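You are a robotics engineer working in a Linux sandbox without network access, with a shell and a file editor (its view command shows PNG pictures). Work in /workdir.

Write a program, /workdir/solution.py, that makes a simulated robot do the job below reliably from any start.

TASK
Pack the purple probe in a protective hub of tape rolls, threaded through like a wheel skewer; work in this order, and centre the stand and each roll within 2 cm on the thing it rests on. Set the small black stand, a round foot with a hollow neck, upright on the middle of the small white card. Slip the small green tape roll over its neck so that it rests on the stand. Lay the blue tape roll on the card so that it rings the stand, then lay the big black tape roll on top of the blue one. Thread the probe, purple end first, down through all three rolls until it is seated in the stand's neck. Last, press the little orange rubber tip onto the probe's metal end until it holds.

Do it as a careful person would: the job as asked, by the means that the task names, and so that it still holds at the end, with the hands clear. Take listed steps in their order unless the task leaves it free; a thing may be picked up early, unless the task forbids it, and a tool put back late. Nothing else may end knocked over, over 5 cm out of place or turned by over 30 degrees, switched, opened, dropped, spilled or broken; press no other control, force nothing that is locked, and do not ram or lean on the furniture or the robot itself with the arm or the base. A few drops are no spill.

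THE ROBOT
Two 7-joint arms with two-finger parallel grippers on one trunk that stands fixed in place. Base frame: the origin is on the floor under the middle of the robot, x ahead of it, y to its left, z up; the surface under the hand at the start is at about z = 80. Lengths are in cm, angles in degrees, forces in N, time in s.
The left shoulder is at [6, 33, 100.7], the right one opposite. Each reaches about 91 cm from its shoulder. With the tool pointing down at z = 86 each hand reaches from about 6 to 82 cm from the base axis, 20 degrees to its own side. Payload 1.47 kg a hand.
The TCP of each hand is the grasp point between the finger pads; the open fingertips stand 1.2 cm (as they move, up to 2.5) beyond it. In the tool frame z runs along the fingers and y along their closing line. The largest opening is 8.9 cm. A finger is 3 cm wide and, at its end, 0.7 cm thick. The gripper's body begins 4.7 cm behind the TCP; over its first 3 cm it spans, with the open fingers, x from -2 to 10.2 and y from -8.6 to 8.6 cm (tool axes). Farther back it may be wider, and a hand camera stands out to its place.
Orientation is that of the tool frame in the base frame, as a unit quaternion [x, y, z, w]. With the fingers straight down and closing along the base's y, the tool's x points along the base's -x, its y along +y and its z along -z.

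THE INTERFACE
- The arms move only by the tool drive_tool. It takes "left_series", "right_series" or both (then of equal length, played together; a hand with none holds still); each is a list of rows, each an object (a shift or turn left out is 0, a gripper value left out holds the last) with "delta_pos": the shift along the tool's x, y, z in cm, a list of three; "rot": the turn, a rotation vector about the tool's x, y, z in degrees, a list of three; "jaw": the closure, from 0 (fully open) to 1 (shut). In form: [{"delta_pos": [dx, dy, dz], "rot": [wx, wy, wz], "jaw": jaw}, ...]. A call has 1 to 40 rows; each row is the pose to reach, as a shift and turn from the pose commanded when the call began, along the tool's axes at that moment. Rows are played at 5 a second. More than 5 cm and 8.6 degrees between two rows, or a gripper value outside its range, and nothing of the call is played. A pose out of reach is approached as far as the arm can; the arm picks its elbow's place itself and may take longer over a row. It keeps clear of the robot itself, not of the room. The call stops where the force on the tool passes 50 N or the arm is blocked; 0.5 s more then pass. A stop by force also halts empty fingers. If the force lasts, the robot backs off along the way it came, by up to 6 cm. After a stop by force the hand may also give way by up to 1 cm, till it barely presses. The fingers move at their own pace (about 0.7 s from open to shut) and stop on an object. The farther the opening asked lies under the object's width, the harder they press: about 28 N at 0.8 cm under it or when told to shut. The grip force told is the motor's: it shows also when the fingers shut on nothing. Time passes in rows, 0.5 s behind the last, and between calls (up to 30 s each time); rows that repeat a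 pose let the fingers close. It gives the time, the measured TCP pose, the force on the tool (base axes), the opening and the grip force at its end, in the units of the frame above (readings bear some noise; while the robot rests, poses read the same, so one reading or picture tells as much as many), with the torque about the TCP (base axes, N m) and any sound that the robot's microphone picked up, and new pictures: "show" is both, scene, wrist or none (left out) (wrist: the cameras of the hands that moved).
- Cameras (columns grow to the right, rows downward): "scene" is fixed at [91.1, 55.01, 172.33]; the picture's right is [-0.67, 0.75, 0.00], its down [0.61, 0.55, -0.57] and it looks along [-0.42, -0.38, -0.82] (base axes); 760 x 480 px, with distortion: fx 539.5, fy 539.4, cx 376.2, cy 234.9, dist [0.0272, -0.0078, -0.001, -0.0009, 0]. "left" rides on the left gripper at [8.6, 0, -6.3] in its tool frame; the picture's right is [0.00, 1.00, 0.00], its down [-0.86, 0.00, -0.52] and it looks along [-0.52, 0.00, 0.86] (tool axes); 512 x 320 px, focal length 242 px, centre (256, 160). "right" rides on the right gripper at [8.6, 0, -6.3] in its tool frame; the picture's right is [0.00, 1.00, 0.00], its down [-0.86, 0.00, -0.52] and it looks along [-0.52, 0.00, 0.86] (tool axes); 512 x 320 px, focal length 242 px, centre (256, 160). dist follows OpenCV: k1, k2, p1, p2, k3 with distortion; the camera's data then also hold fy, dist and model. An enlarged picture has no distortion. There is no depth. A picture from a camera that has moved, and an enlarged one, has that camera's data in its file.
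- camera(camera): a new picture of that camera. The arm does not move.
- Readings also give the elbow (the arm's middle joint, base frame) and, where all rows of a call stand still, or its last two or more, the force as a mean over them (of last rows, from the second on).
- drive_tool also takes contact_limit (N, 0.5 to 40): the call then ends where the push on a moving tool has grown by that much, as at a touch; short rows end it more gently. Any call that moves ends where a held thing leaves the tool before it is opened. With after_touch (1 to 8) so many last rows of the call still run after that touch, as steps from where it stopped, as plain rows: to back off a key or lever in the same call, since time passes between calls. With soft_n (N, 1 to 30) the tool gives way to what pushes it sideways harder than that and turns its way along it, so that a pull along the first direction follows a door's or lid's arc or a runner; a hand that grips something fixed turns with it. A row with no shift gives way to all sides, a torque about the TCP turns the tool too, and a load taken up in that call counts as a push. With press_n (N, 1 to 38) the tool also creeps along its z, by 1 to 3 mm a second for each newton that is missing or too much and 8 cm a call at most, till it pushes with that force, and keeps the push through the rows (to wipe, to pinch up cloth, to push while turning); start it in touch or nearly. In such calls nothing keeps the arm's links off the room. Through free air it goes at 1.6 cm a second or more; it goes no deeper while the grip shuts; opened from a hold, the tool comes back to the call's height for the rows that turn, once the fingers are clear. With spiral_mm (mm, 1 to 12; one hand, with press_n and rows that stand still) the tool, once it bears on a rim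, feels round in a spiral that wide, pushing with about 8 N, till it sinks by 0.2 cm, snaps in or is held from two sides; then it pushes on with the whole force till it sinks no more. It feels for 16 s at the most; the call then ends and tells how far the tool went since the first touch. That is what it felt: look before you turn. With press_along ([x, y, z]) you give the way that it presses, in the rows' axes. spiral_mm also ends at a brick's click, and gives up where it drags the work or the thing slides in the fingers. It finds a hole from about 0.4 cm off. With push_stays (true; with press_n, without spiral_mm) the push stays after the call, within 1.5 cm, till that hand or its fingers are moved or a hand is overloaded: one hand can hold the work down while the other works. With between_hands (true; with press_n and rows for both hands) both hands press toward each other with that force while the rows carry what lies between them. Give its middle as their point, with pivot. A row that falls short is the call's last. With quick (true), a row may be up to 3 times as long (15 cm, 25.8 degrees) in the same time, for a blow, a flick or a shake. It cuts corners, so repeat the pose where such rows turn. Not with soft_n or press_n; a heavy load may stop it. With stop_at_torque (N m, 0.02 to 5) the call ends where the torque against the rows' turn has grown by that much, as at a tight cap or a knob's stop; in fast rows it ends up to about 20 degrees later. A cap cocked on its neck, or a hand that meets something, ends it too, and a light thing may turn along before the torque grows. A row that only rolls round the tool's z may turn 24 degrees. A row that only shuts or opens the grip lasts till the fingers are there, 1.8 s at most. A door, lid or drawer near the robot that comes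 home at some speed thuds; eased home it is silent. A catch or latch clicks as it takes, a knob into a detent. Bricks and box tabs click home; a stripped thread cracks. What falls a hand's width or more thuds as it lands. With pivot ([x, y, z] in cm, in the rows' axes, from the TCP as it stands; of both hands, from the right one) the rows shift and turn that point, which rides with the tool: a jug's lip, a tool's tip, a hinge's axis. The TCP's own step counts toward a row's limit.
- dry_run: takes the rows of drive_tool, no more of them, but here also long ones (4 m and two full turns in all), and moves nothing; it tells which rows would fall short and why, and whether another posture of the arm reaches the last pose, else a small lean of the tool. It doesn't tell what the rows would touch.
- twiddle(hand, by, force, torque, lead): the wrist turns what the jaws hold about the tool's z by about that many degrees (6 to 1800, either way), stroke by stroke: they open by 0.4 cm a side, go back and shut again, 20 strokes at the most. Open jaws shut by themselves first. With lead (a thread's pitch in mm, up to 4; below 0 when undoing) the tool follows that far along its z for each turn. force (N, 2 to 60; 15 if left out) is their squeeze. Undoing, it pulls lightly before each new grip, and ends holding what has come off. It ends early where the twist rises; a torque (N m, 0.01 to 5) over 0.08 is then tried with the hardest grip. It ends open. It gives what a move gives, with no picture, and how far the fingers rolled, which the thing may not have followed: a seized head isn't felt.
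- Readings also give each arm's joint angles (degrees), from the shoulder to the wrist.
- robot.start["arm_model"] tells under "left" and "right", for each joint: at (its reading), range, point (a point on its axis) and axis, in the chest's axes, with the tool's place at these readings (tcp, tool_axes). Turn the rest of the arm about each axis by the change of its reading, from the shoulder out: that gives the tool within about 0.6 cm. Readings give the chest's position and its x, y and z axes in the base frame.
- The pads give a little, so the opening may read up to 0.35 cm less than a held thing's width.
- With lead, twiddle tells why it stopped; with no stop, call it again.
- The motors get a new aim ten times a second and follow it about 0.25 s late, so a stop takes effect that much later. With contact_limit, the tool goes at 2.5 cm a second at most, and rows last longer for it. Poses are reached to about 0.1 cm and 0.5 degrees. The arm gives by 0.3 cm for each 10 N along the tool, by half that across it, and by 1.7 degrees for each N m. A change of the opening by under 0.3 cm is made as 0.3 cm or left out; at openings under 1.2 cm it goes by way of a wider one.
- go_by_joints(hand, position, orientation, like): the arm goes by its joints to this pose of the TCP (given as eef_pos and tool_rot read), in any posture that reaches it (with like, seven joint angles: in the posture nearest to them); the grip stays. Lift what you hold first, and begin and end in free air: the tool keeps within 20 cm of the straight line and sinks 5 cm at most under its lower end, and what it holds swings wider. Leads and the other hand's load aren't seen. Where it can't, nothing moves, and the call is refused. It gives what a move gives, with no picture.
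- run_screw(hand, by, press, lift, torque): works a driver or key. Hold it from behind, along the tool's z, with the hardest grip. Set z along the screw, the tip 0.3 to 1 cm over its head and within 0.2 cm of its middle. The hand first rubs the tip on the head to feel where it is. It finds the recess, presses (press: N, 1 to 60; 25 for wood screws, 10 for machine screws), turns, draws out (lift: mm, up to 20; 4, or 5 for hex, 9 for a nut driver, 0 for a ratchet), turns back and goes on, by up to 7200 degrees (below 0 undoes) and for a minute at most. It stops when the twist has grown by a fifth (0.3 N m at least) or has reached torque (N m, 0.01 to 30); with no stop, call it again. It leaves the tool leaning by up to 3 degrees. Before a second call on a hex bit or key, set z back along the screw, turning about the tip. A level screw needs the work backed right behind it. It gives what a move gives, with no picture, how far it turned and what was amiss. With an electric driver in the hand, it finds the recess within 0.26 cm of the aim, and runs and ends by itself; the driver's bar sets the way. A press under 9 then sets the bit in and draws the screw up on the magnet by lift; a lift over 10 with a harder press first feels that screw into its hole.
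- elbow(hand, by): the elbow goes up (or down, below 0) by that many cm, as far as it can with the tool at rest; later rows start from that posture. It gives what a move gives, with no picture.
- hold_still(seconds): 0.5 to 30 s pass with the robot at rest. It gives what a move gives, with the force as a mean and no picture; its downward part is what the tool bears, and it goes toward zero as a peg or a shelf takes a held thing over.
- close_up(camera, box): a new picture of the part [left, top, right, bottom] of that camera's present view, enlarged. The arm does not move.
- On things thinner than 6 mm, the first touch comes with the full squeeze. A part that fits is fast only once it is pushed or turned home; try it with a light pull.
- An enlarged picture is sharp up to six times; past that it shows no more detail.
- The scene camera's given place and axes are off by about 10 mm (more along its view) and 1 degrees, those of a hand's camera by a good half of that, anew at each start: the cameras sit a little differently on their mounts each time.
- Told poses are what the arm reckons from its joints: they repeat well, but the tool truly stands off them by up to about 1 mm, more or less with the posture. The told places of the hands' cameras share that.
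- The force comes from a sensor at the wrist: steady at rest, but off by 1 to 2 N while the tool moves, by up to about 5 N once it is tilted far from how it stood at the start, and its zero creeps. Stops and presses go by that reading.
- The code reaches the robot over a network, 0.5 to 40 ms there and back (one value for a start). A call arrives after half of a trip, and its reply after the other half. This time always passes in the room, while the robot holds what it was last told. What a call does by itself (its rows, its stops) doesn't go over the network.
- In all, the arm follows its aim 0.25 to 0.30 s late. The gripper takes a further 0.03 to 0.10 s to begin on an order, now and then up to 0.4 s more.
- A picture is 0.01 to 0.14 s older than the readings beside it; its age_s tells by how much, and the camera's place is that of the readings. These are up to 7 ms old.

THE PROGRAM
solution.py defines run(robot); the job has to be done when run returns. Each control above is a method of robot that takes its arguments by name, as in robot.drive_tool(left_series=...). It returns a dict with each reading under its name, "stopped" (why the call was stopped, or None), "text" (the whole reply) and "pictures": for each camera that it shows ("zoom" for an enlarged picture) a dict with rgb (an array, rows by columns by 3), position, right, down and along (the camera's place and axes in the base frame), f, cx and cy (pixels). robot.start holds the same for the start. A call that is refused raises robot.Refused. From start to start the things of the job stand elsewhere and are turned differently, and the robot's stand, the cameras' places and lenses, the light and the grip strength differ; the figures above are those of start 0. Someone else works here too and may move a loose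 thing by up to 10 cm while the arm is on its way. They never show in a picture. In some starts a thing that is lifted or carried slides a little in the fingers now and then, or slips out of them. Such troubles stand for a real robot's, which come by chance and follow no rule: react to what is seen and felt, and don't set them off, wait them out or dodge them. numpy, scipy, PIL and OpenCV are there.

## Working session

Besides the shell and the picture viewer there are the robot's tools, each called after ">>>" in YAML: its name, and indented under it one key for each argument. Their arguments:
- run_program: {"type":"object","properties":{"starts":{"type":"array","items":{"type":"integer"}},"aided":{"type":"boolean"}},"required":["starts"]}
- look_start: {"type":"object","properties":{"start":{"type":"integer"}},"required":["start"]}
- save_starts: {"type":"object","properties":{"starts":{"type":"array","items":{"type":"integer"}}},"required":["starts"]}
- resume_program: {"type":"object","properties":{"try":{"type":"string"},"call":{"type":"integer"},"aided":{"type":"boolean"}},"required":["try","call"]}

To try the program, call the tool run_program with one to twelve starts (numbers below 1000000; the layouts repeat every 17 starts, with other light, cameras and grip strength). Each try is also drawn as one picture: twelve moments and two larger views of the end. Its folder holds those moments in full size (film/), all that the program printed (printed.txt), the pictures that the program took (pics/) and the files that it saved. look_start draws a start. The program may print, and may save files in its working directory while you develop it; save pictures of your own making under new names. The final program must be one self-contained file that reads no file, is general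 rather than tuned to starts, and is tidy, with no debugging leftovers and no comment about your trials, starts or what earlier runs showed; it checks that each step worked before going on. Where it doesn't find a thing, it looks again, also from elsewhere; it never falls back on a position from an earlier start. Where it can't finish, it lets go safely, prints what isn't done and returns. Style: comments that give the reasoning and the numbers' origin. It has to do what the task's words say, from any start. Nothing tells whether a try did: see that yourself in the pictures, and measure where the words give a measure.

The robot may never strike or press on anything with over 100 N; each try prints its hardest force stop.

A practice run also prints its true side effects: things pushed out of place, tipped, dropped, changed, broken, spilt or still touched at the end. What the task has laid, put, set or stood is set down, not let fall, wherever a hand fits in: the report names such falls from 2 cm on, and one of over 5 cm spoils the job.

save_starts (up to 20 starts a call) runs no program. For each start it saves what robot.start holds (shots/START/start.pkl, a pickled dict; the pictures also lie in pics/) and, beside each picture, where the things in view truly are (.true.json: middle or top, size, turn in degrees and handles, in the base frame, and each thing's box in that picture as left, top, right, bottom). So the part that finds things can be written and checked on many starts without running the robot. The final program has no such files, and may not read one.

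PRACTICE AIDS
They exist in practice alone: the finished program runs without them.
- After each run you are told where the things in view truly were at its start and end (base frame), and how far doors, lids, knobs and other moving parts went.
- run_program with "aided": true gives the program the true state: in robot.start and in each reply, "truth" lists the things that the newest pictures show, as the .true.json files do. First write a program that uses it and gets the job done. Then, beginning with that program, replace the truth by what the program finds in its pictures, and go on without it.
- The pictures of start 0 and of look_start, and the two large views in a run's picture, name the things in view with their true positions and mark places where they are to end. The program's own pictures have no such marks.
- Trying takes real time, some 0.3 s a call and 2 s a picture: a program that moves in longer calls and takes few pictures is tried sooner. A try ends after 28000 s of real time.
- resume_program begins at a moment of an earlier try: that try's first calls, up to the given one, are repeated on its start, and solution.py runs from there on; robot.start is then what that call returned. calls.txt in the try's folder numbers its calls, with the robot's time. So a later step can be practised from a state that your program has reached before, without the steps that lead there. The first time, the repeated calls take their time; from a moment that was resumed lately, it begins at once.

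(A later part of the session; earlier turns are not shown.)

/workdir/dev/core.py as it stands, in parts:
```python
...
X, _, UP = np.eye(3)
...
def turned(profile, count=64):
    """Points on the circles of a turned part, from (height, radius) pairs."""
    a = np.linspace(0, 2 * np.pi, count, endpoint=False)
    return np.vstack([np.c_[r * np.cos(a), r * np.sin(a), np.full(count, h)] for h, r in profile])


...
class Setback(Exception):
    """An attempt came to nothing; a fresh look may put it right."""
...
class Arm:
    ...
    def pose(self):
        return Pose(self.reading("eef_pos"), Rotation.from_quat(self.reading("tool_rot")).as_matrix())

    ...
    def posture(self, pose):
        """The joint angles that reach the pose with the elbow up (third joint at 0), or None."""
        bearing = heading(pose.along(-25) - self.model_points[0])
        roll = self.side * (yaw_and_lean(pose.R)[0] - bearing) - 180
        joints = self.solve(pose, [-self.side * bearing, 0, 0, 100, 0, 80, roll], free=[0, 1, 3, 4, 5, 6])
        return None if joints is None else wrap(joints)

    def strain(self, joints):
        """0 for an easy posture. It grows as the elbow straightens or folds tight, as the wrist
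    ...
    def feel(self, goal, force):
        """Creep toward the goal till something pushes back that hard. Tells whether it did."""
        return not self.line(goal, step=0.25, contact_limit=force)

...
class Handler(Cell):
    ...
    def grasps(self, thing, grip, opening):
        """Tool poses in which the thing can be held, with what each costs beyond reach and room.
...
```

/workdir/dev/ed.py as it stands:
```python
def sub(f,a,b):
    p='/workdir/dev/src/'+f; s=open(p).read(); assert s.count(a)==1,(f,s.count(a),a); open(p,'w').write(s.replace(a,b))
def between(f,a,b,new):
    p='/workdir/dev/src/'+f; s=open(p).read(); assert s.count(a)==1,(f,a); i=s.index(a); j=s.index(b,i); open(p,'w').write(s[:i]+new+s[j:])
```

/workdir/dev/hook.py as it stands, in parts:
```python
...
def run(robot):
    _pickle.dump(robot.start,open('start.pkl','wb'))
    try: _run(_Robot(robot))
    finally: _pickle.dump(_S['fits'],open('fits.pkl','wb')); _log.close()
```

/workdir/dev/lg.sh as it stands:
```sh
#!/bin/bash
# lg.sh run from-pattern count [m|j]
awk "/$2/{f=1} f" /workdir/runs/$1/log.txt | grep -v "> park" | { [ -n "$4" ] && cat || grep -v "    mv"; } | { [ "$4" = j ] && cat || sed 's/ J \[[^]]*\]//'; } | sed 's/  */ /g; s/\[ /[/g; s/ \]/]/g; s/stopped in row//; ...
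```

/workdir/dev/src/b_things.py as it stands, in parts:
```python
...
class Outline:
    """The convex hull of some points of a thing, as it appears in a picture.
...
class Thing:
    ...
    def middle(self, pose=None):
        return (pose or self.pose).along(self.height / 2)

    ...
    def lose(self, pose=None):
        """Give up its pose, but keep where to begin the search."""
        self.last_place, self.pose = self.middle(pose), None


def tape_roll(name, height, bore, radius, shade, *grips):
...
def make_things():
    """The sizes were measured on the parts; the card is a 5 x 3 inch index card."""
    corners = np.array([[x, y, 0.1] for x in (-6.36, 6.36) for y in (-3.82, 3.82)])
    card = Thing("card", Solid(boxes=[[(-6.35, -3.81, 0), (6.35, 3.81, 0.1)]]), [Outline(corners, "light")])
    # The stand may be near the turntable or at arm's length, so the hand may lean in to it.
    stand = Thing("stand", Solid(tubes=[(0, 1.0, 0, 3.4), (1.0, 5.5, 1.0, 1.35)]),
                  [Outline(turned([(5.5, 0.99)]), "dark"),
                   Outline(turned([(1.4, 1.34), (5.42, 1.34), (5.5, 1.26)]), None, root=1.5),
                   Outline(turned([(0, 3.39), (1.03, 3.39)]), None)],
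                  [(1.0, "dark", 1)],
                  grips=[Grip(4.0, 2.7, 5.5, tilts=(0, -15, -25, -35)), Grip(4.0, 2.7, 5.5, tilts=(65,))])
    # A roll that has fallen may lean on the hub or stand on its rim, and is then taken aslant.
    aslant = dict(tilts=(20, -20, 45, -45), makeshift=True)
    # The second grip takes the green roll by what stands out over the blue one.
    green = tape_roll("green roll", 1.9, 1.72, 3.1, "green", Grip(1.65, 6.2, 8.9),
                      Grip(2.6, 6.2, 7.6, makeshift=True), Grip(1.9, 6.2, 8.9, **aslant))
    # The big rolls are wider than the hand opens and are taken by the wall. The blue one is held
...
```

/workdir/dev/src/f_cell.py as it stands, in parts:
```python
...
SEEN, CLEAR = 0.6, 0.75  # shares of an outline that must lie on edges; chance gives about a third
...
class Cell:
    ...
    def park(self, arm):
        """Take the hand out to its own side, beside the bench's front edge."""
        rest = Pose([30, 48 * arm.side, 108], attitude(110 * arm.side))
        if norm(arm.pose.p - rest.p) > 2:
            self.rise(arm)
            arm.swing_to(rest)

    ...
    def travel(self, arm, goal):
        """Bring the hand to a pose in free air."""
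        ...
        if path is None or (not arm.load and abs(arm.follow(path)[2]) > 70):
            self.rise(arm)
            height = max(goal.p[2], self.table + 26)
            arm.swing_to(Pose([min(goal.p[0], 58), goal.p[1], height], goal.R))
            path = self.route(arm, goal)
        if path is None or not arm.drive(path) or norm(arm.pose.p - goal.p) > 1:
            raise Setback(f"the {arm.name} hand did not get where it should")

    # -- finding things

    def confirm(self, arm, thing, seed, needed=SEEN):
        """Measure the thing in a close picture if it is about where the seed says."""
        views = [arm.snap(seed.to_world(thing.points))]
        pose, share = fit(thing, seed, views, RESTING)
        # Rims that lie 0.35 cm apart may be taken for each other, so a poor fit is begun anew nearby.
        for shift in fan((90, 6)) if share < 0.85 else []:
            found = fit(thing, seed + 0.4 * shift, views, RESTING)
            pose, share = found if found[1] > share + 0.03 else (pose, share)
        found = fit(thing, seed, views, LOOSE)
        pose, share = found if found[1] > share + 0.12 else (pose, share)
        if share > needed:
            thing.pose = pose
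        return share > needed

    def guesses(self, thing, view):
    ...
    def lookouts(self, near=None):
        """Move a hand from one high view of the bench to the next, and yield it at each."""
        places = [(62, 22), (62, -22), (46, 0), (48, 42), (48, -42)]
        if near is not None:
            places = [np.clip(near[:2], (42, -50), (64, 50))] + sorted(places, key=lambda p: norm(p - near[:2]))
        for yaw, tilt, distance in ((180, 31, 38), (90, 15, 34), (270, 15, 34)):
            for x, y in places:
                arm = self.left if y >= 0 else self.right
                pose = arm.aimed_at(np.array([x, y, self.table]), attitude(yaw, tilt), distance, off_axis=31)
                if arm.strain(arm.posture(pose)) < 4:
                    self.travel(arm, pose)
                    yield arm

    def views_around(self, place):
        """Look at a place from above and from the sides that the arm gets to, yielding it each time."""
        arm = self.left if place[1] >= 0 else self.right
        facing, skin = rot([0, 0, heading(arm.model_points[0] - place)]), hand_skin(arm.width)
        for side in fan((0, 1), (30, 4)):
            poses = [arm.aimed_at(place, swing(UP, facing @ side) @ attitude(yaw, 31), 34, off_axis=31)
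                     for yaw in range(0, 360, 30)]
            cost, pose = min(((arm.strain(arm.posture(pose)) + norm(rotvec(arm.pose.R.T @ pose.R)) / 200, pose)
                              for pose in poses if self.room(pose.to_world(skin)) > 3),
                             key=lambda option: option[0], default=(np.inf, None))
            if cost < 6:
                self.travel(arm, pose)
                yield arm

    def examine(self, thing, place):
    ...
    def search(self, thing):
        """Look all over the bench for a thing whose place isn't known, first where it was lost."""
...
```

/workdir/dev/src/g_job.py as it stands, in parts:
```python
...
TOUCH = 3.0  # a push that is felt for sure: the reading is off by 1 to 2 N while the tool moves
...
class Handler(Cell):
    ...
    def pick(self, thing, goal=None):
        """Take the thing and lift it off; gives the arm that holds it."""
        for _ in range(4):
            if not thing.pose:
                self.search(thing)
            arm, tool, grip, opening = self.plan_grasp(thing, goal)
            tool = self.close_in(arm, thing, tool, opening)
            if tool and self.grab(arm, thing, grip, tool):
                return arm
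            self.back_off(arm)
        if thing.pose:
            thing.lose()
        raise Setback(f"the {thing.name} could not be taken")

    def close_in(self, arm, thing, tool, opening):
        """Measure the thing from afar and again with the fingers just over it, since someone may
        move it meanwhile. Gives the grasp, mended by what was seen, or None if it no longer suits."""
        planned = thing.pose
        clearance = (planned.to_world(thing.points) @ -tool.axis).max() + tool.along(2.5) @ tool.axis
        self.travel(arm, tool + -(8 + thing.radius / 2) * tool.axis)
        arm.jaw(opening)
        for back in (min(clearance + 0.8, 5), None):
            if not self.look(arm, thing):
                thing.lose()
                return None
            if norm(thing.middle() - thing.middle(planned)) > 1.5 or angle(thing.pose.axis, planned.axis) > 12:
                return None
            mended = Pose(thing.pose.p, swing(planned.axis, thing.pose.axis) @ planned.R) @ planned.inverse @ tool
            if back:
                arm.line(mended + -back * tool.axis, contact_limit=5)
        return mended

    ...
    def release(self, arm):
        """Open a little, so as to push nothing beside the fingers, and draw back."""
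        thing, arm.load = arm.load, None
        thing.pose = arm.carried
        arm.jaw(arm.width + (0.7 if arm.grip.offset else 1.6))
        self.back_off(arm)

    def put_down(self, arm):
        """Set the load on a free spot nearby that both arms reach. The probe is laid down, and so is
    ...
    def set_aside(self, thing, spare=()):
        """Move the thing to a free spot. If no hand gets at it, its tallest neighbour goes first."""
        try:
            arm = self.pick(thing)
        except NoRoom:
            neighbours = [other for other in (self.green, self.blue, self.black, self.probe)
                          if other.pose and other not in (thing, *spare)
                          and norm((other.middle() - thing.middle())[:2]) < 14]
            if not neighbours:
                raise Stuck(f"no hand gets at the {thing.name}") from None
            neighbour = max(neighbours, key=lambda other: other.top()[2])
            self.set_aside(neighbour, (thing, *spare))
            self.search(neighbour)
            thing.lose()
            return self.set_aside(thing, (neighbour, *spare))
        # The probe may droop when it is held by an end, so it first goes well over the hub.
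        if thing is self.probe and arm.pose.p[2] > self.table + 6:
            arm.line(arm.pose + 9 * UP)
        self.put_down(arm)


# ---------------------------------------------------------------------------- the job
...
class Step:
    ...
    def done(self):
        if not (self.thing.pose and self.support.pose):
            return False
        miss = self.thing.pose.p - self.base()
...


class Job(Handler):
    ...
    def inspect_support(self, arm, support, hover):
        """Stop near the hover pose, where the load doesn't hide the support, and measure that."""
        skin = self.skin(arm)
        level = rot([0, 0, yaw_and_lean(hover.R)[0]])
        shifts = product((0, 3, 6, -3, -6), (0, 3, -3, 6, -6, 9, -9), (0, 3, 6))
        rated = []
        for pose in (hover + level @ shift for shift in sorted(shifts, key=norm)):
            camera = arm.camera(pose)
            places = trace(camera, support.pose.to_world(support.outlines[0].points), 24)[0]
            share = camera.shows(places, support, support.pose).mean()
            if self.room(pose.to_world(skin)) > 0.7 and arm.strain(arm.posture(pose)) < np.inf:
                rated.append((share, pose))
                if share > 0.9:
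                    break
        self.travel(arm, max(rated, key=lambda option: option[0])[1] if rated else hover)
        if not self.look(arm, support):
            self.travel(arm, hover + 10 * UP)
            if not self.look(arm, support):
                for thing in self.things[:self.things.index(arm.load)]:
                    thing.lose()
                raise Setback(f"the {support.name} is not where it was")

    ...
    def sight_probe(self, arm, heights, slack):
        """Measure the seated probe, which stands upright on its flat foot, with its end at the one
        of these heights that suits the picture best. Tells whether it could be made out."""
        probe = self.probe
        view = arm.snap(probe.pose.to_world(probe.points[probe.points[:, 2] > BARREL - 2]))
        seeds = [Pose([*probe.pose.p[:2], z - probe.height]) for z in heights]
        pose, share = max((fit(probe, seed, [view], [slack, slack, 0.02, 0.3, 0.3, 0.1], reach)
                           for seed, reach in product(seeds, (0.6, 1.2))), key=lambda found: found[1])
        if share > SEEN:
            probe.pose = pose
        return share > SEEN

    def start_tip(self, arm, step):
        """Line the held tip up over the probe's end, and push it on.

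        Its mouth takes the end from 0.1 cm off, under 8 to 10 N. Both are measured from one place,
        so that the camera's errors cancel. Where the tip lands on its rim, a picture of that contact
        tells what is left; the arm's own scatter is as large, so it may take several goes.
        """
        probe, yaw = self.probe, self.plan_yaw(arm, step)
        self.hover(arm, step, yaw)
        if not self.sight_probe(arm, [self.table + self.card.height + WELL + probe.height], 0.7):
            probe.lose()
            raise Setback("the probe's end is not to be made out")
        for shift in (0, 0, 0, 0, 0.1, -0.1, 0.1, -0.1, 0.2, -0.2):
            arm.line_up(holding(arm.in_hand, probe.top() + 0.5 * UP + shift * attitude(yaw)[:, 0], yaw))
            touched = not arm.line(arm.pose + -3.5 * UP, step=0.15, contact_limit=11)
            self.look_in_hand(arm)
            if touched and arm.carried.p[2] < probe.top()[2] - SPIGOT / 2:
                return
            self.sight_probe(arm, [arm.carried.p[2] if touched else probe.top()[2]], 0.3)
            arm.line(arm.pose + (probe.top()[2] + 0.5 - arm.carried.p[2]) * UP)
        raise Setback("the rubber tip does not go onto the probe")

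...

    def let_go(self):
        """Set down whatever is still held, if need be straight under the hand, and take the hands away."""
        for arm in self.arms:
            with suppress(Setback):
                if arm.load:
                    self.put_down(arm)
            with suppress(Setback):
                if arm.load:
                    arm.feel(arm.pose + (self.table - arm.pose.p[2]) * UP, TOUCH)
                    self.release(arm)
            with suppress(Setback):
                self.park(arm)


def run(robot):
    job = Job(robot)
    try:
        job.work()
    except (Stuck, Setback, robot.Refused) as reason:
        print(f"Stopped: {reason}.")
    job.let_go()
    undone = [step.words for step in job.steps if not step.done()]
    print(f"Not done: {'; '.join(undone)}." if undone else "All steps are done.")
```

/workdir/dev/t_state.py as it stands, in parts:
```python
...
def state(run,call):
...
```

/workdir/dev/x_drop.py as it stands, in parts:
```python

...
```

```bash
cd /workdir/dev; python3 - <<'EOF'
from ed import *
sub('b_things.py','''(5.5, 1.26)]), None, root=1.5),
                   Outline(turned([(0, 3.39), (1.03, 3.39)]), None)],''','''(5.5, 1.26)]), None, root=1.5, weight=0.7),
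                   Outline(turned([(0, 3.39), (1.03, 3.39)]), None, weight=0.5)],''')
sub('b_things.py','''        """Give up its pose, but keep where to begin the search."""
        self.last_place, self.pose = self.middle(pose), None
''','''        """Give up its pose, but keep where to begin the search."""
        if pose or self.pose:
            self.last_place, self.pose = self.middle(pose), None
''')
sub('f_cell.py','''        if share > needed:
            thing.pose = pose
        return share > needed
''','''        if share > SEEN:
            thing.last_place = thing.middle(pose)  # worth a look from all sides, if this one won't do
        if share > needed:
            thing.pose = pose
        return share > needed
''')
sub('g_job.py','''        if thing.pose:
            thing.lose()
        raise Setback(f"the {thing.name} could not be taken")''','''        thing.lose()
        raise Setback(f"the {thing.name} could not be taken")''')
sub('g_job.py','''                for thing in self.things[:self.things.index(arm.load)]:
                    thing.lose()
''','''                # The whole hub is in doubt then; a card that lies under it can't be looked for.
                hub = self.things[1:self.things.index(arm.load)]
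                self.put_down(arm)
                for thing in hub or [self.card]:
                    thing.lose()
''')
sub('g_job.py','''            probe.lose()
            raise Setback("the probe's end''','''            self.put_down(arm)
            probe.lose()
            raise Setback("the probe's end''')
between('g_job.py','    def let_go(self):','def run(robot):','''    def let_go(self):
        """Set down whatever is still held, if need be straight under the hand, and take the hands away."""
        for arm in self.arms:
            with suppress(Setback, self.robot.Refused):
                if arm.load:
                    self.put_down(arm)
            with suppress(Setback, self.robot.Refused):
                if arm.load:
                    arm.feel(arm.pose + (self.table - arm.pose.p[2]) * UP, TOUCH)
                    self.release(arm)
            with suppress(Setback, self.robot.Refused):
                self.park(arm)


''')
sub('g_job.py','''    job.let_go()
    undone = [step.words for step in job.steps if not step.done()]
    print(f"Not done: {'; '.join(undone)}." if undone else "All steps are done.")''','''    finally:
        job.let_go()
        undone = [step.words for step in job.steps if not step.done()]
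        print(f"Not done: {'; '.join(undone)}." if undone else "All steps are done.")''')
EOF
echo '{"seed":0,"green roll":[0.8,5],"blue roll":[1,8],"black roll":[1,8],"probe":[0.5,6]}' > drop.json; python3 build.py hook.py x_drop.py; awk 'length>120{print FILENAME": "FNR}' src/*
```

```text
(no output)
```

>>> run_program:
  starts: [7,6,12]
  aided: true

```text
start 7: the program ran to its end; ended at 467 s after 289 calls; force stops 0; side effects: insulating tape tipped; duct tape tipped; tape was dropped, not set down; duct tape was let fall 4 cm into its place; picture: runs/025_start7/film.png
truly, at the start (base frame, cm): probe stand middle [62.0, 6.7, 82.7], turned 70.0 degrees; test log card middle [41.4, -2.7, 80.0], turned -73.0 degrees; insulating tape middle [46.2, 16.0, 80.9], turned -137.0 degrees; masking tape middle [44.0, 35.7, 81.2], turned 147.0 degrees; duct tape middle [50.1, -46.1, 82.4], turned -144.0 degrees; touch probe middle [40.6, -20.0, 80.8], turned -90.0 degrees; probe stand well top [62.0, 6.7, 80.8], turned 70.0 degrees; plus jog button middle [64.2, 27.3, 85.6], slid to -0.0 (shut 0.0, open 0.4); minus jog button middle [64.2, 31.3, 85.6], slid to -0.0 (shut 0.0, open 0.4); sweep button middle [64.2, 35.7, 85.6], slid to -0.0 (shut 0.0, open 0.4); stop knob middle [69.3, 24.9, 87.9], slid to 0.0 (shut 0.0, open 0.8); rubber tip middle [58.0, -12.0, 81.1], turned -90.0 degrees; speed dial middle [68.9, 37.3, 86.1], turned to 40.0 degrees (shut -40.0, open 40.0); angle dial middle [73.1, 30.7, 86.1], turned to 120.0 degrees (shut -120.0, open 120.0); meter switch middle [66.3, -26.7, 85.7], turned to 60.0 degrees (shut 0.0, open 60.0); log button middle [63.7, -33.5, 85.2], slid to -0.0 (shut 0.0, open 0.4)
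truly, at the end (base frame, cm): probe stand middle [41.5, -2.7, 82.8], turned 70.0 degrees; test log card middle [41.4, -2.7, 80.0], turned -73.0 degrees; insulating tape middle [41.5, -2.3, 82.3], turned -144.0 degrees; masking tape middle [41.9, -2.7, 81.3], turned 137.0 degrees; duct tape middle [38.8, 1.5, 85.3], turned -135.0 degrees; touch probe middle [40.6, -20.0, 80.8], turned -90.0 degrees; probe stand well top [41.5, -2.7, 80.9], turned 70.0 degrees; 20 g test weight middle [64.0, -51.3, 81.9], turned -90.0 degrees; 50 g test weight middle [64.0, -54.1, 82.2], turned -90.0 degrees; log button middle [63.7, -33.5, 85.2], slid to -0.0 (shut 0.0, open 0.4); unit dial middle [66.3, -40.3, 85.7], turned to -40.0 degrees (shut -40.0, open 40.0); 100 g test weight middle [64.0, -57.5, 82.6], turned -90.0 degrees; minus jog button middle [64.2, 31.3, 85.6], slid to -0.0 (shut 0.0, open 0.4); 200 g test weight middle [64.0, -61.5, 83.1], turned -90.0 degrees; weight block middle [64.0, -56.9, 80.8], turned -90.0 degrees
truly, parts that move: plus jog button slides from 0 (shut) to 4 (open) mm: -0 at the start, -0 to -0 on the way, -0 at the end; minus jog button slides from 0 (shut) to 4 (open) mm: -0 at the start, -0 to -0 on the way, -0 at the end; sweep button slides from 0 (shut) to 4 (open) mm: -0 at the start, -0 to -0 on the way, -0 at the end; stop knob slides from 0 (shut) to 8 (open) mm: 0 at the start, 0 to 0 on the way, 0 at the end; speed dial turns from -40 (shut) to 40 (open) degrees: 40 at the start, 40 to 40 on the way, 40 at the end; angle dial turns from -120 (shut) to 120 (open) degrees: 120 at the start, 120 to 120 on the way, 120 at the end; meter switch turns from 0 (shut) to 60 (open) degrees: 60 at the start, 60 to 60 on the way, 60 at the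 end; log button slides from 0 (shut) to 4 (open) mm: -0 at the start, -0 to -0 on the way, -0 at the end
set the stand on the card: done
FORCED DROP green roll at 2.5
dropped; trying again
slip the green roll over its neck: done
FORCED DROP blue roll at 3.0
dropped; trying again
FORCED DROP black roll at 3.8
dropped; trying again
the left hand did not get where it should; trying again
the left hand did not get where it should; trying again
the left hand did not get where it should; trying again
the left hand did not get where it should; trying again
the left hand did not get where it should; trying again
the left hand did not get where it should; trying again
the left hand did not get where it should; trying again
the left hand did not get where it should; trying again
the left hand did not get where it should; trying again
the left hand did not get where it should; trying again
the left hand did not get where it should; trying again
the left hand did not get where it should; trying again
the left hand did not get where it should; trying again
the left hand did not get where it should; trying again
the left hand did not get where it should; trying again
the left hand did not get where it should; trying again
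the left hand did not get where it should; trying again
the left hand did not get where it should; trying again
the left hand did not get where it should; trying again
Stopped: too many attempts came to nothing.
Not done: lay the black roll on the blue one; seat the probe in the neck; press the rubber tip onto the probe.

start 6: the program ran to its end; ended at 717 s after 375 calls; force stops 0; side effects: none; picture: runs/025_start6/film.png
truly, at the start (base frame, cm): probe stand middle [66.1, 2.2, 82.7], turned 19.0 degrees; test log card middle [44.3, -7.4, 80.0], turned -172.0 degrees; insulating tape middle [48.5, 12.3, 80.9], turned 50.0 degrees; masking tape middle [50.6, 27.4, 81.2], turned 67.0 degrees; duct tape middle [38.9, -46.9, 82.4], turned 94.0 degrees; touch probe middle [40.6, -15.0, 80.8], turned -90.0 degrees; probe stand well top [66.1, 2.2, 80.8], turned 19.0 degrees; rubber tip middle [58.0, -7.0, 81.1], turned -90.0 degrees; meter switch middle [66.3, -21.7, 85.7], turned to 60.0 degrees (shut 0.0, open 60.0); log button middle [63.7, -28.5, 85.2], slid to -0.0 (shut 0.0, open 0.4); plus jog button middle [64.2, 32.3, 85.6], slid to -0.0 (shut 0.0, open 0.4); tare button middle [67.5, -26.3, 85.2], slid to -0.0 (shut 0.0, open 0.4); clear button middle [67.5, -30.7, 85.2], slid to -0.0 (shut 0.0, open 0.4); minus jog button middle [64.2, 36.3, 85.6], slid to -0.0 (shut 0.0, open 0.4); stop knob middle [69.3, 29.9, 87.9], slid to 0.0 (shut 0.0, open 0.8); unit dial middle [66.3, -35.3, 85.7], turned to -40.0 degrees (shut -40.0, open 40.0)
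truly, at the end (base frame, cm): probe stand middle [44.0, -7.7, 82.8], turned 24.0 degrees; test log card middle [44.3, -7.4, 80.0], turned -172.0 degrees; insulating tape middle [44.3, -7.8, 82.3], turned 44.0 degrees; masking tape middle [44.0, -7.3, 81.3], turned 74.0 degrees; duct tape middle [43.9, -7.6, 85.0], turned 60.0 degrees; touch probe middle [44.1, -7.7, 87.3], turned -19.0 degrees; home button middle [64.2, 44.7, 85.6], slid to -0.0 (shut 0.0, open 0.4); sweep button middle [64.2, 40.7, 85.6], slid to -0.0 (shut 0.0, open 0.4); minus jog button middle [64.2, 36.3, 85.6], slid to -0.0 (shut 0.0, open 0.4); 100 g test weight middle [64.0, -52.5, 82.6], turned -90.0 degrees; 50 g test weight middle [64.0, -49.1, 82.2], turned -90.0 degrees; 20 g test weight middle [64.0, -46.3, 81.9], turned -90.0 degrees; 200 g test weight middle [64.0, -56.5, 83.1], turned -90.0 degrees; weight block middle [64.0, -51.9, 80.8], turned -90.0 degrees; plus jog button middle [64.2, 32.3, 85.6], slid to -0.0 (shut 0.0, open 0.4); unit dial middle [66.3, -35.3, 85.7], turned to -40.0 degrees (shut -40.0, open 40.0)
truly, parts that move: meter switch turns from 0 (shut) to 60 (open) degrees: 60 at the start, 60 to 60 on the way, 60 at the end; log button slides from 0 (shut) to 4 (open) mm: -0 at the start, -0 to -0 on the way, -0 at the end; plus jog button slides from 0 (shut) to 4 (open) mm: -0 at the start, -0 to -0 on the way, -0 at the end; tare button slides from 0 (shut) to 4 (open) mm: -0 at the start, -0 to -0 on the way, -0 at the end; clear button slides from 0 (shut) to 4 (open) mm: -0 at the start, -0 to -0 on the way, -0 at the end; minus jog button slides from 0 (shut) to 4 (open) mm: -0 at the start, -0 to -0 on the way, -0 at the end; stop knob slides from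 0 (shut) to 8 (open) mm: 0 at the start, 0 to 0 on the way, 0 at the end; unit dial turns from -40 (shut) to 40 (open) degrees: -40 at the start, -40 to -40 on the way, -40 at the end
set the stand on the card: done
FORCED DROP green roll at 4.5
dropped; trying again
slip the green roll over its neck: done
the blue roll slipped out of the fingers; trying again
FORCED DROP blue roll at 2.7
dropped; trying again
lay the blue roll round the stand: done
FORCED DROP black roll at 7.2
dropped; trying again
lay the black roll on the blue one: done
seat the probe in the neck: not yet
the probe slipped out of the fingers; trying again
FORCED DROP probe at 4.0
dropped; trying again
seat the probe in the neck: not yet
seat the probe in the neck: done
press the rubber tip onto the probe: done
All steps are done.

start 12: the program ran to its end; ended at 529 s after 274 calls; force stops 0; side effects: none; picture: runs/025_start12/film.png
truly, at the start (base frame, cm): probe stand middle [67.3, 3.0, 82.7], turned -66.0 degrees; test log card middle [49.8, 12.8, 80.0], turned -133.0 degrees; insulating tape middle [65.0, 15.6, 80.9], turned -104.0 degrees; masking tape middle [53.7, 50.0, 81.2], turned 68.0 degrees; duct tape middle [54.4, -41.6, 82.4], turned -105.0 degrees; touch probe middle [50.6, -15.0, 80.8], turned -90.0 degrees; probe stand well top [67.3, 3.0, 80.8], turned -66.0 degrees; rubber tip middle [68.0, -7.0, 81.1], turned -90.0 degrees; log button middle [73.7, -28.5, 85.2], slid to -0.0 (shut 0.0, open 0.4); meter switch middle [76.3, -21.7, 85.7], turned to 60.0 degrees (shut 0.0, open 60.0); tare button middle [77.5, -26.3, 85.2], slid to -0.0 (shut 0.0, open 0.4); clear button middle [77.5, -30.7, 85.2], slid to -0.0 (shut 0.0, open 0.4); unit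 dial middle [76.3, -35.3, 85.7], turned to -40.0 degrees (shut -40.0, open 40.0)
truly, at the end (base frame, cm): probe stand middle [49.9, 12.9, 82.8], turned -70.0 degrees; test log card middle [49.8, 12.8, 80.0], turned -133.0 degrees; insulating tape middle [50.1, 13.1, 82.3], turned -105.0 degrees; masking tape middle [49.5, 12.9, 81.3], turned 66.0 degrees; duct tape middle [49.6, 12.9, 85.0], turned -135.0 degrees; touch probe middle [49.9, 12.8, 87.3], turned -78.0 degrees; probe stand well top [49.9, 12.9, 80.9], turned -70.0 degrees; rubber tip middle [49.9, 12.8, 93.8], turned -98.0 degrees
truly, parts that move: log button slides from 0 (shut) to 4 (open) mm: -0 at the start, -0 to -0 on the way, -0 at the end; meter switch turns from 0 (shut) to 60 (open) degrees: 60 at the start, 60 to 60 on the way, 60 at the end; tare button slides from 0 (shut) to 4 (open) mm: -0 at the start, -0 to -0 on the way, -0 at the end; clear button slides from 0 (shut) to 4 (open) mm: -0 at the start, -0 to -0 on the way, -0 at the end; unit dial turns from -40 (shut) to 40 (open) degrees: -40 at the start, -40 to -40 on the way, -40 at the end; plus jog button slides from 0 (shut) to 4 (open) mm: -0 at the start, -0 to -0 on the way, -0 at the end; stop knob slides from 0 (shut) to 8 (open) mm: 0 at the start, 0 to 0 on the way, 0 at the end; minus jog button slides from 0 (shut) to 4 (open) mm: -0 at the start, -0 to -0 on the way, -0 at the end
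set the stand on the card: done
FORCED DROP green roll at 3.9
dropped; trying again
slip the green roll over its neck: done
FORCED DROP blue roll at 3.0
dropped; trying again
lay the blue roll round the stand: done
FORCED DROP black roll at 6.2
dropped; trying again
lay the black roll on the blue one: done
FORCED DROP probe at 2.8
dropped; trying again
seat the probe in the neck: done
press the rubber tip onto the probe: done
All steps are done.
```

```bash
cd /workdir; dev/lg.sh 025_start7 "FORCED DROP black" 70 j | grep -v "examine black roll q\|agree" | tail -32
```

```text
c170 mv l 0 [26.19 -7.13 105.93] w 3.48 F [0.1 -0.1 0.4] J [87 14 2 98 -48 106 118] 
c171 mv l 3 [26.2 -7.08 104.9] w 3.48 F [0.6 -0.1 0.3] J [86 14 2 99 -48 106 120] 
c171 < examine RAISED Setback('the left hand did not get where it should')
c171 < search RAISED Setback('the left hand did not get where it should')
c171 > search black roll
c172 mv l 6 [37.93 0.32 107.92] w 3.48 F [-0.3 -0.5 0.] J [74 -19 -15 125 -36 62 73] 
c173 > examine black roll 
c174 mv l 3 [33.45 3.44 106.09] w 3.48 F [-0.1 0. 0.3] J [76 -29 -13 135 -38 64 79] 
c176 mv l 8 [25.46 9.43 102.16] w 3.48 F [0. -0.5 -0.2] J [68 -52 10 161 -43 63 132] 
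c178 mv l 7 [26.02 -5.03 100.96] w 3.48 F [0.1 0. 0.3] J [65 10 24 110 -48 99 128] 
c178 < examine RAISED Setback('the left hand did not get where it should')
c178 < search RAISED Setback('the left hand did not get where it should')
c178 > search black roll
c179 mv l 6 [37.93 0.31 108.01] w 3.48 F [-0.5 -0.3 0.1] J [54 -18 2 125 -29 59 68] 
c180 > examine black roll 
c181 mv l 3 [33.53 3.32 106.02] w 3.48 F [0.1 -0.2 0.3] J [57 -28 2 136 -30 59 72] 
c183 mv l 8 [25.45 9.45 102.19] w 3.48 F [0. -0.4 0.1] J [52 -56 23 162 -30 55 122] 
c185 mv l 7 [26.11 -5.04 101.05] w 3.48 F [0.1 -0.5 0.4] J [40 14 51 110 -52 103 131] 
c185 < examine RAISED Setback('the left hand did not get where it should')
c185 < search RAISED Setback('the left hand did not get where it should')
c185 > search black roll
c186 mv l 6 [37.91 0.39 108.12] w 3.48 F [0. -0.7 0.] J [32 -21 21 126 -22 55 63] 
c187 > examine black roll 
c188 mv l 3 [33.51 3.33 105.93] w 3.48 F [-0.1 -0.1 0.2] J [35 -31 20 137 -18 55 63] 
c190 mv l 8 [25.36 9.5 102.15] w 3.48 F [-0.1 0. 0.2] J [36 -66 37 164 -9 49 105] 
c192 mv l 2 [25.42 9.55 106.] w 3.48 F [0.1 -0.3 0.] J [36 -65 33 159 -11 54 101] 
c193 mv l 0 [26.17 -7.1 105.93] w 3.48 F [-0.2 -0.4 0.5] J [86 14 2 98 -48 107 118] 
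c194 mv l 3 [26.23 -7.04 104.74] w 3.48 F [0.1 -0.3 0.6] J [86 14 2 99 -48 106 120] 
c194 < examine RAISED Setback('the left hand did not get where it should')
c194 < search RAISED Setback('the left hand did not get where it should')
c194 > search black roll
c195 mv l 6 [37.83 0.25 107.97] w 3.48 F [-0.4 -0.7 0.] J [77 -20 -17 125 -37 62 74] 
```

```bash
cd /workdir/dev; python3 - <<'EOF'
from ed import *
sub('f_cell.py','''    # -- finding things
''','''    def visit(self, arm, goal):
        """Travel with an empty hand, and tell whether it got there: the arm shuns its own trunk."""
        with suppress(Setback):
            self.travel(arm, goal)
            return True
        return False

    # -- finding things
''')
sub('f_cell.py','''                if arm.strain(arm.posture(pose)) < 4:
                    self.travel(arm, pose)
                    yield arm
''','''                if arm.strain(arm.posture(pose)) < 4 and self.visit(arm, pose):
                    yield arm
''')
sub('f_cell.py','''            if cost < 6:
                self.travel(arm, pose)
                yield arm
''','''            if cost < 6 and self.visit(arm, pose):
                yield arm
''')
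sub('f_cell.py','''                if arm.strain(arm.posture(pose)) < 4:
                    self.travel(arm, pose)
                    sightings.append''','''                if arm.strain(arm.posture(pose)) < 4 and self.visit(arm, pose):
                    sightings.append''')
sub('g_job.py','''        self.travel(arm, tool + -(8 + thing.radius / 2) * tool.axis)
''','''        if not self.visit(arm, tool + -(8 + thing.radius / 2) * tool.axis):
            self.bad_grasps.append(tool)
            return None
''')
EOF
echo '{"seed":0,"green roll":[0.8,5],"blue roll":[1,8],"black roll":[1,8],"probe":[0.5,6]}' > drop.json; python3 build.py hook.py x_drop.py; grep -n "def back_off" -A5 src/g_job.py
```

```text
126:    def back_off(self, arm, distance=9.0):
127-        """Draw the empty fingers straight back till the camera overlooks what they left."""
128-        here = arm.pose
129-        arm.line(here + -min(distance, max(self.table + 24 - here.p[2], 0) / -here.axis[2]) * here.axis)
130-
131-    def look_in_hand(self, arm):
```

>>> run_program:
  starts: [7,3,4]
  aided: true

```text
start 7: the program ran to its end; ended at 1111 s after 662 calls; force stops 0; side effects: insulating tape tipped; picture: runs/026_start7/film.png
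truly, at the start (base frame, cm): probe stand middle [62.0, 6.7, 82.7], turned 70.0 degrees; test log card middle [41.4, -2.7, 80.0], turned -73.0 degrees; insulating tape middle [46.2, 16.0, 80.9], turned -137.0 degrees; masking tape middle [44.0, 35.7, 81.2], turned 147.0 degrees; duct tape middle [50.1, -46.1, 82.4], turned -144.0 degrees; touch probe middle [40.6, -20.0, 80.8], turned -90.0 degrees; probe stand well top [62.0, 6.7, 80.8], turned 70.0 degrees; plus jog button middle [64.2, 27.3, 85.6], slid to -0.0 (shut 0.0, open 0.4); minus jog button middle [64.2, 31.3, 85.6], slid to -0.0 (shut 0.0, open 0.4); sweep button middle [64.2, 35.7, 85.6], slid to -0.0 (shut 0.0, open 0.4); stop knob middle [69.3, 24.9, 87.9], slid to 0.0 (shut 0.0, open 0.8); rubber tip middle [58.0, -12.0, 81.1], turned -90.0 degrees; speed dial middle [68.9, 37.3, 86.1], turned to 40.0 degrees (shut -40.0, open 40.0); angle dial middle [73.1, 30.7, 86.1], turned to 120.0 degrees (shut -120.0, open 120.0); meter switch middle [66.3, -26.7, 85.7], turned to 60.0 degrees (shut 0.0, open 60.0); log button middle [63.7, -33.5, 85.2], slid to -0.0 (shut 0.0, open 0.4)
truly, at the end (base frame, cm): probe stand middle [41.4, -2.7, 82.8], turned 76.0 degrees; test log card middle [41.4, -2.7, 80.0], turned -73.0 degrees; insulating tape middle [41.1, -2.5, 82.3], turned -131.0 degrees; masking tape middle [41.6, -2.5, 81.3], turned 131.0 degrees; duct tape middle [41.6, -2.6, 85.0], turned -135.0 degrees; touch probe middle [38.3, 19.1, 80.8], turned -150.0 degrees; 20 g test weight middle [64.0, -51.3, 81.9], turned -90.0 degrees; 50 g test weight middle [64.0, -54.1, 82.2], turned -90.0 degrees; log button middle [63.7, -33.5, 85.2], slid to -0.0 (shut 0.0, open 0.4); unit dial middle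 [66.3, -40.3, 85.7], turned to -40.0 degrees (shut -40.0, open 40.0); 100 g test weight middle [64.0, -57.5, 82.6], turned -90.0 degrees; minus jog button middle [64.2, 31.3, 85.6], slid to -0.0 (shut 0.0, open 0.4); 200 g test weight middle [64.0, -61.5, 83.1], turned -90.0 degrees; weight block middle [64.0, -56.9, 80.8], turned -90.0 degrees
truly, parts that move: plus jog button slides from 0 (shut) to 4 (open) mm: -0 at the start, -0 to -0 on the way, -0 at the end; minus jog button slides from 0 (shut) to 4 (open) mm: -0 at the start, -0 to -0 on the way, -0 at the end; sweep button slides from 0 (shut) to 4 (open) mm: -0 at the start, -0 to -0 on the way, -0 at the end; stop knob slides from 0 (shut) to 8 (open) mm: 0 at the start, 0 to 0 on the way, 0 at the end; speed dial turns from -40 (shut) to 40 (open) degrees: 40 at the start, 40 to 40 on the way, 40 at the end; angle dial turns from -120 (shut) to 120 (open) degrees: 120 at the start, 120 to 120 on the way, 120 at the end; meter switch turns from 0 (shut) to 60 (open) degrees: 60 at the start, 60 to 60 on the way, 60 at the end; log button slides from 0 (shut) to 4 (open) mm: -0 at the start, -0 to -0 on the way, -0 at the end
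set the stand on the card: done
FORCED DROP green roll at 2.5
dropped; trying again
slip the green roll over its neck: done
FORCED DROP blue roll at 3.0
dropped; trying again
FORCED DROP black roll at 3.8
dropped; trying again
lay the black roll on the blue one: done
FORCED DROP probe at 3.6
dropped; trying again
seat the probe in the neck: not yet
the probe could not be taken; trying again
the probe could not be taken; trying again
the probe could not be taken; trying again
the probe could not be taken; trying again
the probe could not be taken; trying again
the probe could not be taken; trying again
the probe could not be taken; trying again
the probe could not be taken; trying again
the probe could not be taken; trying again
the probe could not be taken; trying again
the probe could not be taken; trying again
the probe could not be taken; trying again
the probe could not be taken; trying again
the probe could not be taken; trying again
the probe could not be taken; trying again
the probe could not be taken; trying again
Stopped: too many attempts came to nothing.
Not done: seat the probe in the neck; press the rubber tip onto the probe.

start 3: the program ran to its end; ended at 416 s after 172 calls; force stops 0; side effects: insulating tape tipped; insulating tape on the floor; insulating tape was dropped, not set down; picture: runs/026_start3/film.png
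truly, at the start (base frame, cm): probe stand middle [61.9, 7.3, 82.7], turned 26.0 degrees; test log card middle [39.9, -3.5, 80.0], turned 28.0 degrees; insulating tape middle [38.7, 9.3, 80.9], turned 133.0 degrees; masking tape middle [54.2, 35.9, 81.2], turned 4.0 degrees; duct tape middle [43.7, -39.3, 82.4], turned -167.0 degrees; touch probe middle [40.6, -15.0, 80.8], turned -90.0 degrees; probe stand well top [61.9, 7.3, 80.8], turned 26.0 degrees; plus jog button middle [64.2, 32.3, 85.6], slid to -0.0 (shut 0.0, open 0.4); minus jog button middle [64.2, 36.3, 85.6], slid to -0.0 (shut 0.0, open 0.4); stop knob middle [69.3, 29.9, 87.9], slid to 0.0 (shut 0.0, open 0.8); rubber tip middle [58.0, -7.0, 81.1], turned -90.0 degrees; home button middle [64.2, 44.7, 85.6], slid to -0.0 (shut 0.0, open 0.4); meter switch middle [66.3, -21.7, 85.7], turned to 60.0 degrees (shut 0.0, open 60.0); angle dial middle [73.1, 35.7, 86.1], turned to 120.0 degrees (shut -120.0, open 120.0); log button middle [63.7, -28.5, 85.2], slid to -0.0 (shut 0.0, open 0.4); go button middle [64.2, 48.7, 85.6], slid to -0.0 (shut 0.0, open 0.4)
truly, at the end (base frame, cm): probe stand middle [39.8, -3.5, 82.8], turned 29.0 degrees; test log card middle [39.9, -3.5, 80.0], turned 28.0 degrees; masking tape middle [54.2, 35.9, 81.2], turned 4.0 degrees; duct tape middle [43.7, -39.3, 82.4], turned -167.0 degrees; touch probe middle [40.6, -15.0, 80.8], turned -90.0 degrees; probe stand well top [39.8, -3.5, 80.9], turned 29.0 degrees; go button middle [64.2, 48.7, 85.6], slid to -0.0 (shut 0.0, open 0.4); home button middle [64.2, 44.7, 85.6], slid to -0.0 (shut 0.0, open 0.4); sweep button middle [64.2, 40.7, 85.6], slid to -0.0 (shut 0.0, open 0.4); minus jog button middle [64.2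, 36.3, 85.6], slid to -0.0 (shut 0.0, open 0.4); 100 g test weight middle [64.0, -52.5, 82.6], turned -90.0 degrees; 50 g test weight middle [64.0, -49.1, 82.2], turned -90.0 degrees; 20 g test weight middle [64.0, -46.3, 81.9], turned -90.0 degrees; 200 g test weight middle [64.0, -56.5, 83.1], turned -90.0 degrees; weight block middle [64.0, -51.9, 80.8], turned -90.0 degrees; plus jog button middle [64.2, 32.3, 85.6], slid to -0.0 (shut 0.0, open 0.4)
truly, parts that move: plus jog button slides from 0 (shut) to 4 (open) mm: -0 at the start, -0 to -0 on the way, -0 at the end; minus jog button slides from 0 (shut) to 4 (open) mm: -0 at the start, -0 to -0 on the way, -0 at the end; stop knob slides from 0 (shut) to 8 (open) mm: 0 at the start, 0 to 0 on the way, 0 at the end; home button slides from 0 (shut) to 4 (open) mm: -0 at the start, -0 to -0 on the way, -0 at the end; meter switch turns from 0 (shut) to 60 (open) degrees: 60 at the start, 60 to 60 on the way, 60 at the end; angle dial turns from -120 (shut) to 120 (open) degrees: 120 at the start, 120 to 120 on the way, 120 at the end; log button slides from 0 (shut) to 4 (open) mm: -0 at the start, -0 to -0 on the way, -0 at the end; go button slides from 0 (shut) to 4 (open) mm: -0 at the start, -0 to -0 on the way, -0 at the end
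set the stand on the card: done
FORCED DROP green roll at 1.0
dropped; trying again
Stopped: the green roll is nowhere to be seen.
Not done: slip the green roll over its neck; lay the blue roll round the stand; lay the black roll on the blue one; seat the probe in the neck; press the rubber tip onto the probe.

start 4: the program ran to its end; ended at 604 s after 322 calls; force stops 0; side effects: insulating tape tipped; duct tape was let fall 3 cm into its place; picture: runs/026_start4/film.png
truly, at the start (base frame, cm): probe stand middle [63.0, 12.7, 82.7], turned -65.0 degrees; test log card middle [46.6, 4.4, 80.0], turned 108.0 degrees; insulating tape middle [55.6, 28.4, 80.9], turned -40.0 degrees; masking tape middle [49.6, 43.9, 81.2], turned -132.0 degrees; duct tape middle [48.5, -19.3, 82.4], turned -82.0 degrees; touch probe middle [40.6, -10.0, 80.8], turned -90.0 degrees; probe stand well top [63.0, 12.7, 80.8], turned -65.0 degrees; meter switch middle [66.3, -16.7, 85.7], turned to 60.0 degrees (shut 0.0, open 60.0); rubber tip middle [58.0, -2.0, 81.1], turned -90.0 degrees; log button middle [63.7, -23.5, 85.2], slid to -0.0 (shut 0.0, open 0.4); tare button middle [67.5, -21.3, 85.2], slid to -0.0 (shut 0.0, open 0.4); plus jog button middle [64.2, 37.3, 85.6], slid to -0.0 (shut 0.0, open 0.4); minus jog button middle [64.2, 41.3, 85.6], slid to -0.0 (shut 0.0, open 0.4); clear button middle [67.5, -25.7, 85.2], slid to -0.0 (shut 0.0, open 0.4); stop knob middle [69.3, 34.9, 87.9], slid to 0.0 (shut 0.0, open 0.8); sweep button middle [64.2, 45.7, 85.6], slid to -0.0 (shut 0.0, open 0.4)
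truly, at the end (base frame, cm): probe stand middle [46.5, 4.3, 82.8], turned -72.0 degrees; test log card middle [46.6, 4.4, 80.0], turned 108.0 degrees; insulating tape middle [46.7, 4.0, 82.3], turned 91.0 degrees; masking tape middle [46.4, 4.7, 81.3], turned -120.0 degrees; duct tape middle [46.7, 3.5, 85.0], turned -79.0 degrees; touch probe middle [46.5, 4.4, 87.3], turned -109.0 degrees; home button middle [64.2, 49.7, 85.6], slid to -0.0 (shut 0.0, open 0.4); sweep button middle [64.2, 45.7, 85.6], slid to -0.0 (shut 0.0, open 0.4); go button middle [64.2, 53.7, 85.6], slid to -0.0 (shut 0.0, open 0.4); minus jog button middle [64.2, 41.3, 85.6], slid to -0.0 (shut 0.0, open 0.4); plus jog button middle [64.2, 37.3, 85.6], slid to -0.0 (shut 0.0, open 0.4); 200 g test weight middle [64.0, -51.5, 83.1], turned -90.0 degrees; 100 g test weight middle [64.0, -47.5, 82.6], turned -90.0 degrees; 50 g test weight middle [64.0, -44.1, 82.2], turned -90.0 degrees; 20 g test weight middle [64.0, -41.3, 81.9], turned -90.0 degrees; weight block middle [64.0, -46.9, 80.8], turned -90.0 degrees
truly, parts that move: meter switch turns from 0 (shut) to 60 (open) degrees: 60 at the start, 60 to 60 on the way, 60 at the end; log button slides from 0 (shut) to 4 (open) mm: -0 at the start, -0 to -0 on the way, -0 at the end; tare button slides from 0 (shut) to 4 (open) mm: -0 at the start, -0 to -0 on the way, -0 at the end; plus jog button slides from 0 (shut) to 4 (open) mm: -0 at the start, -0 to -0 on the way, -0 at the end; minus jog button slides from 0 (shut) to 4 (open) mm: -0 at the start, -0 to -0 on the way, -0 at the end; clear button slides from 0 (shut) to 4 (open) mm: -0 at the start, -0 to -0 on the way, -0 at the end; stop knob slides from 0 (shut) to 8 (open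) mm: 0 at the start, 0 to 0 on the way, 0 at the end; sweep button slides from 0 (shut) to 4 (open) mm: -0 at the start, -0 to -0 on the way, -0 at the end
set the stand on the card: done
FORCED DROP green roll at 1.2
dropped; trying again
slip the green roll over its neck: done
the blue roll slipped out of the fingers; trying again
the blue roll slipped out of the fingers; trying again
the blue roll slipped out of the fingers; trying again
FORCED DROP blue roll at 4.8
dropped; trying again
lay the blue roll round the stand: done
FORCED DROP black roll at 1.7
dropped; trying again
FORCED DROP probe at 3.0
dropped; trying again
seat the probe in the neck: done
press the rubber tip onto the probe: done
All steps are done.
```

```bash
cd /workdir; dev/lg.sh 026_start7 "FORCED DROP probe" 3000 j | grep -v "examine probe q\|agree\|confirm" | awk '/put_down/{f=1} f' | grep -v "mv . .*zzz" | awk '/> search/{s=1} /> pick|> plan/{s=0} !(s&&/mv/)' | sed -n '8,42p' | cut -c1-130
```

```text
c230 > examine probe 
c246 -> True
c246 > pick probe 
c246 > plan_grasp probe 
c246 grasp right [37.6 20.38 82.96] -60.55957384604082 [-0. -18. -0.] 8.1 4.0 cpu 0.2
c247 mv l 0 [29.95 47.99 108.02] w 3.12 F [-0.2 0.2 -0.2] J [-31 -38 -1 132 0 87 -102] 
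c247 REFUSED go_by_joints {'hand': '', 'position': [36.33, 22.64, 105.97], 'orientation': [0.5, 0.85, -0.08, 0.14]} it found no wa
c248 mv r 1 [29.98 -47.99 107.99] w 2.56 F [-0.2 0.2 0.4] J [-30 -38 -1 132 -1 87 -101] 
c248 > plan_grasp probe 
c248 grasp right [37.6 20.38 82.96] -60.55957384604082 [-0. -18. -0.] 8.1 4.0 cpu 0.2
c248 REFUSED go_by_joints {'hand': '', 'position': [36.33, 22.64, 105.97], 'orientation': [0.5, 0.85, -0.08, 0.14]} it found no wa
c249 mv r 1 [29.98 -47.99 107.99] w 2.56 F [-0.3 0.1 0.4] J [-30 -38 -1 132 -1 87 -101] 
c249 > plan_grasp probe 
c249 grasp right [37.6 20.38 82.96] -60.55957384604082 [-0. -18. -0.] 8.1 4.0 cpu 0.2
c249 REFUSED go_by_joints {'hand': '', 'position': [36.33, 22.64, 105.97], 'orientation': [0.5, 0.85, -0.08, 0.14]} it found no wa
c250 mv r 1 [29.98 -47.99 107.99] w 2.56 F [-0.2 0.1 0.4] J [-30 -38 -1 132 -1 87 -101] 
c250 > plan_grasp probe 
c250 grasp right [37.6 20.38 82.96] -60.55957384604082 [-0. -18. -0.] 8.1 4.0 cpu 0.2
c250 REFUSED go_by_joints {'hand': '', 'position': [36.33, 22.64, 105.97], 'orientation': [0.5, 0.85, -0.08, 0.14]} it found no wa
c251 mv r 1 [29.98 -47.99 107.99] w 2.56 F [-0.2 0.3 0.5] J [-30 -38 -1 132 -1 87 -101] 
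c251 < pick RAISED Setback('the probe could not be taken')
c251 > search probe
c253 > examine probe 
c269 -> True
c269 > pick probe 
c269 > plan_grasp probe 
c269 grasp right [37.61 20.46 82.96] -60.6017814480233 [-0. -18. -0.] 8.1 4.0 cpu 0.2
c270 mv l 0 [29.97 48.08 107.99] w 3.12 F [-0.1 -0.3 -0.3] J [-31 -38 -1 132 0 86 -102] 
c270 REFUSED go_by_joints {'hand': '', 'position': [36.34, 22.72, 105.97], 'orientation': [0.5, 0.85, -0.08, 0.14]} it found no wa
c271 mv r 1 [29.98 -47.99 107.99] w 2.56 F [0.2 0.2 0.3] J [-30 -38 -1 132 -1 87 -101] 
c271 > plan_grasp probe 
c271 grasp right [37.61 20.46 82.96] -60.6017814480233 [-0. -18. -0.] 8.1 4.0 cpu 0.2
c271 REFUSED go_by_joints {'hand': '', 'position': [36.34, 22.72, 105.97], 'orientation': [0.5, 0.85, -0.08, 0.14]} it found no wa
c272 mv r 1 [29.98 -47.99 107.99] w 2.56 F [0.1 0. 0.3] J [-30 -38 -1 132 -1 87 -101] 
c272 > plan_grasp probe 
```

```bash
cd /workdir; grep -m1 REFUSED runs/026_start7/log.txt | cut -c130-; grep -c REFUSED runs/02*/log.txt | grep -v ":0"; cd dev; python3 - <<'EOF'
from t_state import *
job=state('026_start7',246); t=job.probe; print(t.pose.p,t.pose.axis, job.left.limits.tolist())
g=t.grips[0]
for tool,c in sorted(job.grasps(t,g,4.0),key=lambda x:x[1])[:3]:
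    for a in job.arms:
        print(a.name,'%.2f'%c,[(None if a.posture(p) is None else a.posture(p).round().tolist(),round(a.strain(a.posture(p)),1)) for p in (tool,tool+-9*tool.axis)])
EOF
```

```text
': [92.54, 14.14, 0.0, 97.64, -46.33, 108.38, 121.99]} it found no way there; nothing moved
runs/023_start1/log.txt:1
runs/026_start7/log.txt:66
[41.48 13.51 80.76] [-0.49  0.87 -0.  ] [[-175.0, 175.0], [-116.0, 118.0], [-175.0, 175.0], [-3.0, 181.0], [-175.0, 175.0], [-95.0, 178.0], [-175.0, 175.0]]
left 1.37 [([20.0, -17.0, 0.0, 164.0, 33.0, 22.0, 110.0], 1.2), ([12.0, -36.0, 0.0, 162.0, 20.0, 44.0, 118.0], 0.7)]
right 1.37 [([65.0, 46.0, 0.0, 72.0, -15.0, 73.0, -49.0], 0.0), ([67.0, 48.0, 0.0, 55.0, -14.0, 88.0, -51.0], 0.0)]
left 1.63 [([20.0, -18.0, 0.0, 166.0, 53.0, 20.0, 91.0], 1.4), ([7.0, -40.0, 0.0, 166.0, 30.0, 43.0, 106.0], 1.1)]
right 1.63 [([67.0, 52.0, 0.0, 62.0, -20.0, 82.0, -47.0], 0.0), ([70.0, 62.0, 0.0, 31.0, -19.0, 103.0, -51.0], 2.5)]
left 2.63 [([24.0, -19.0, 0.0, 169.0, 23.0, 13.0, 121.0], 2.2), ([18.0, -44.0, 0.0, 168.0, 11.0, 38.0, 128.0], 1.3)]
right 2.63 [([66.0, 40.0, 0.0, 83.0, -21.0, 64.0, -42.0], 0.0), ([69.0, 37.0, 0.0, 74.0, -19.0, 76.0, -44.0], 0.0)]
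```

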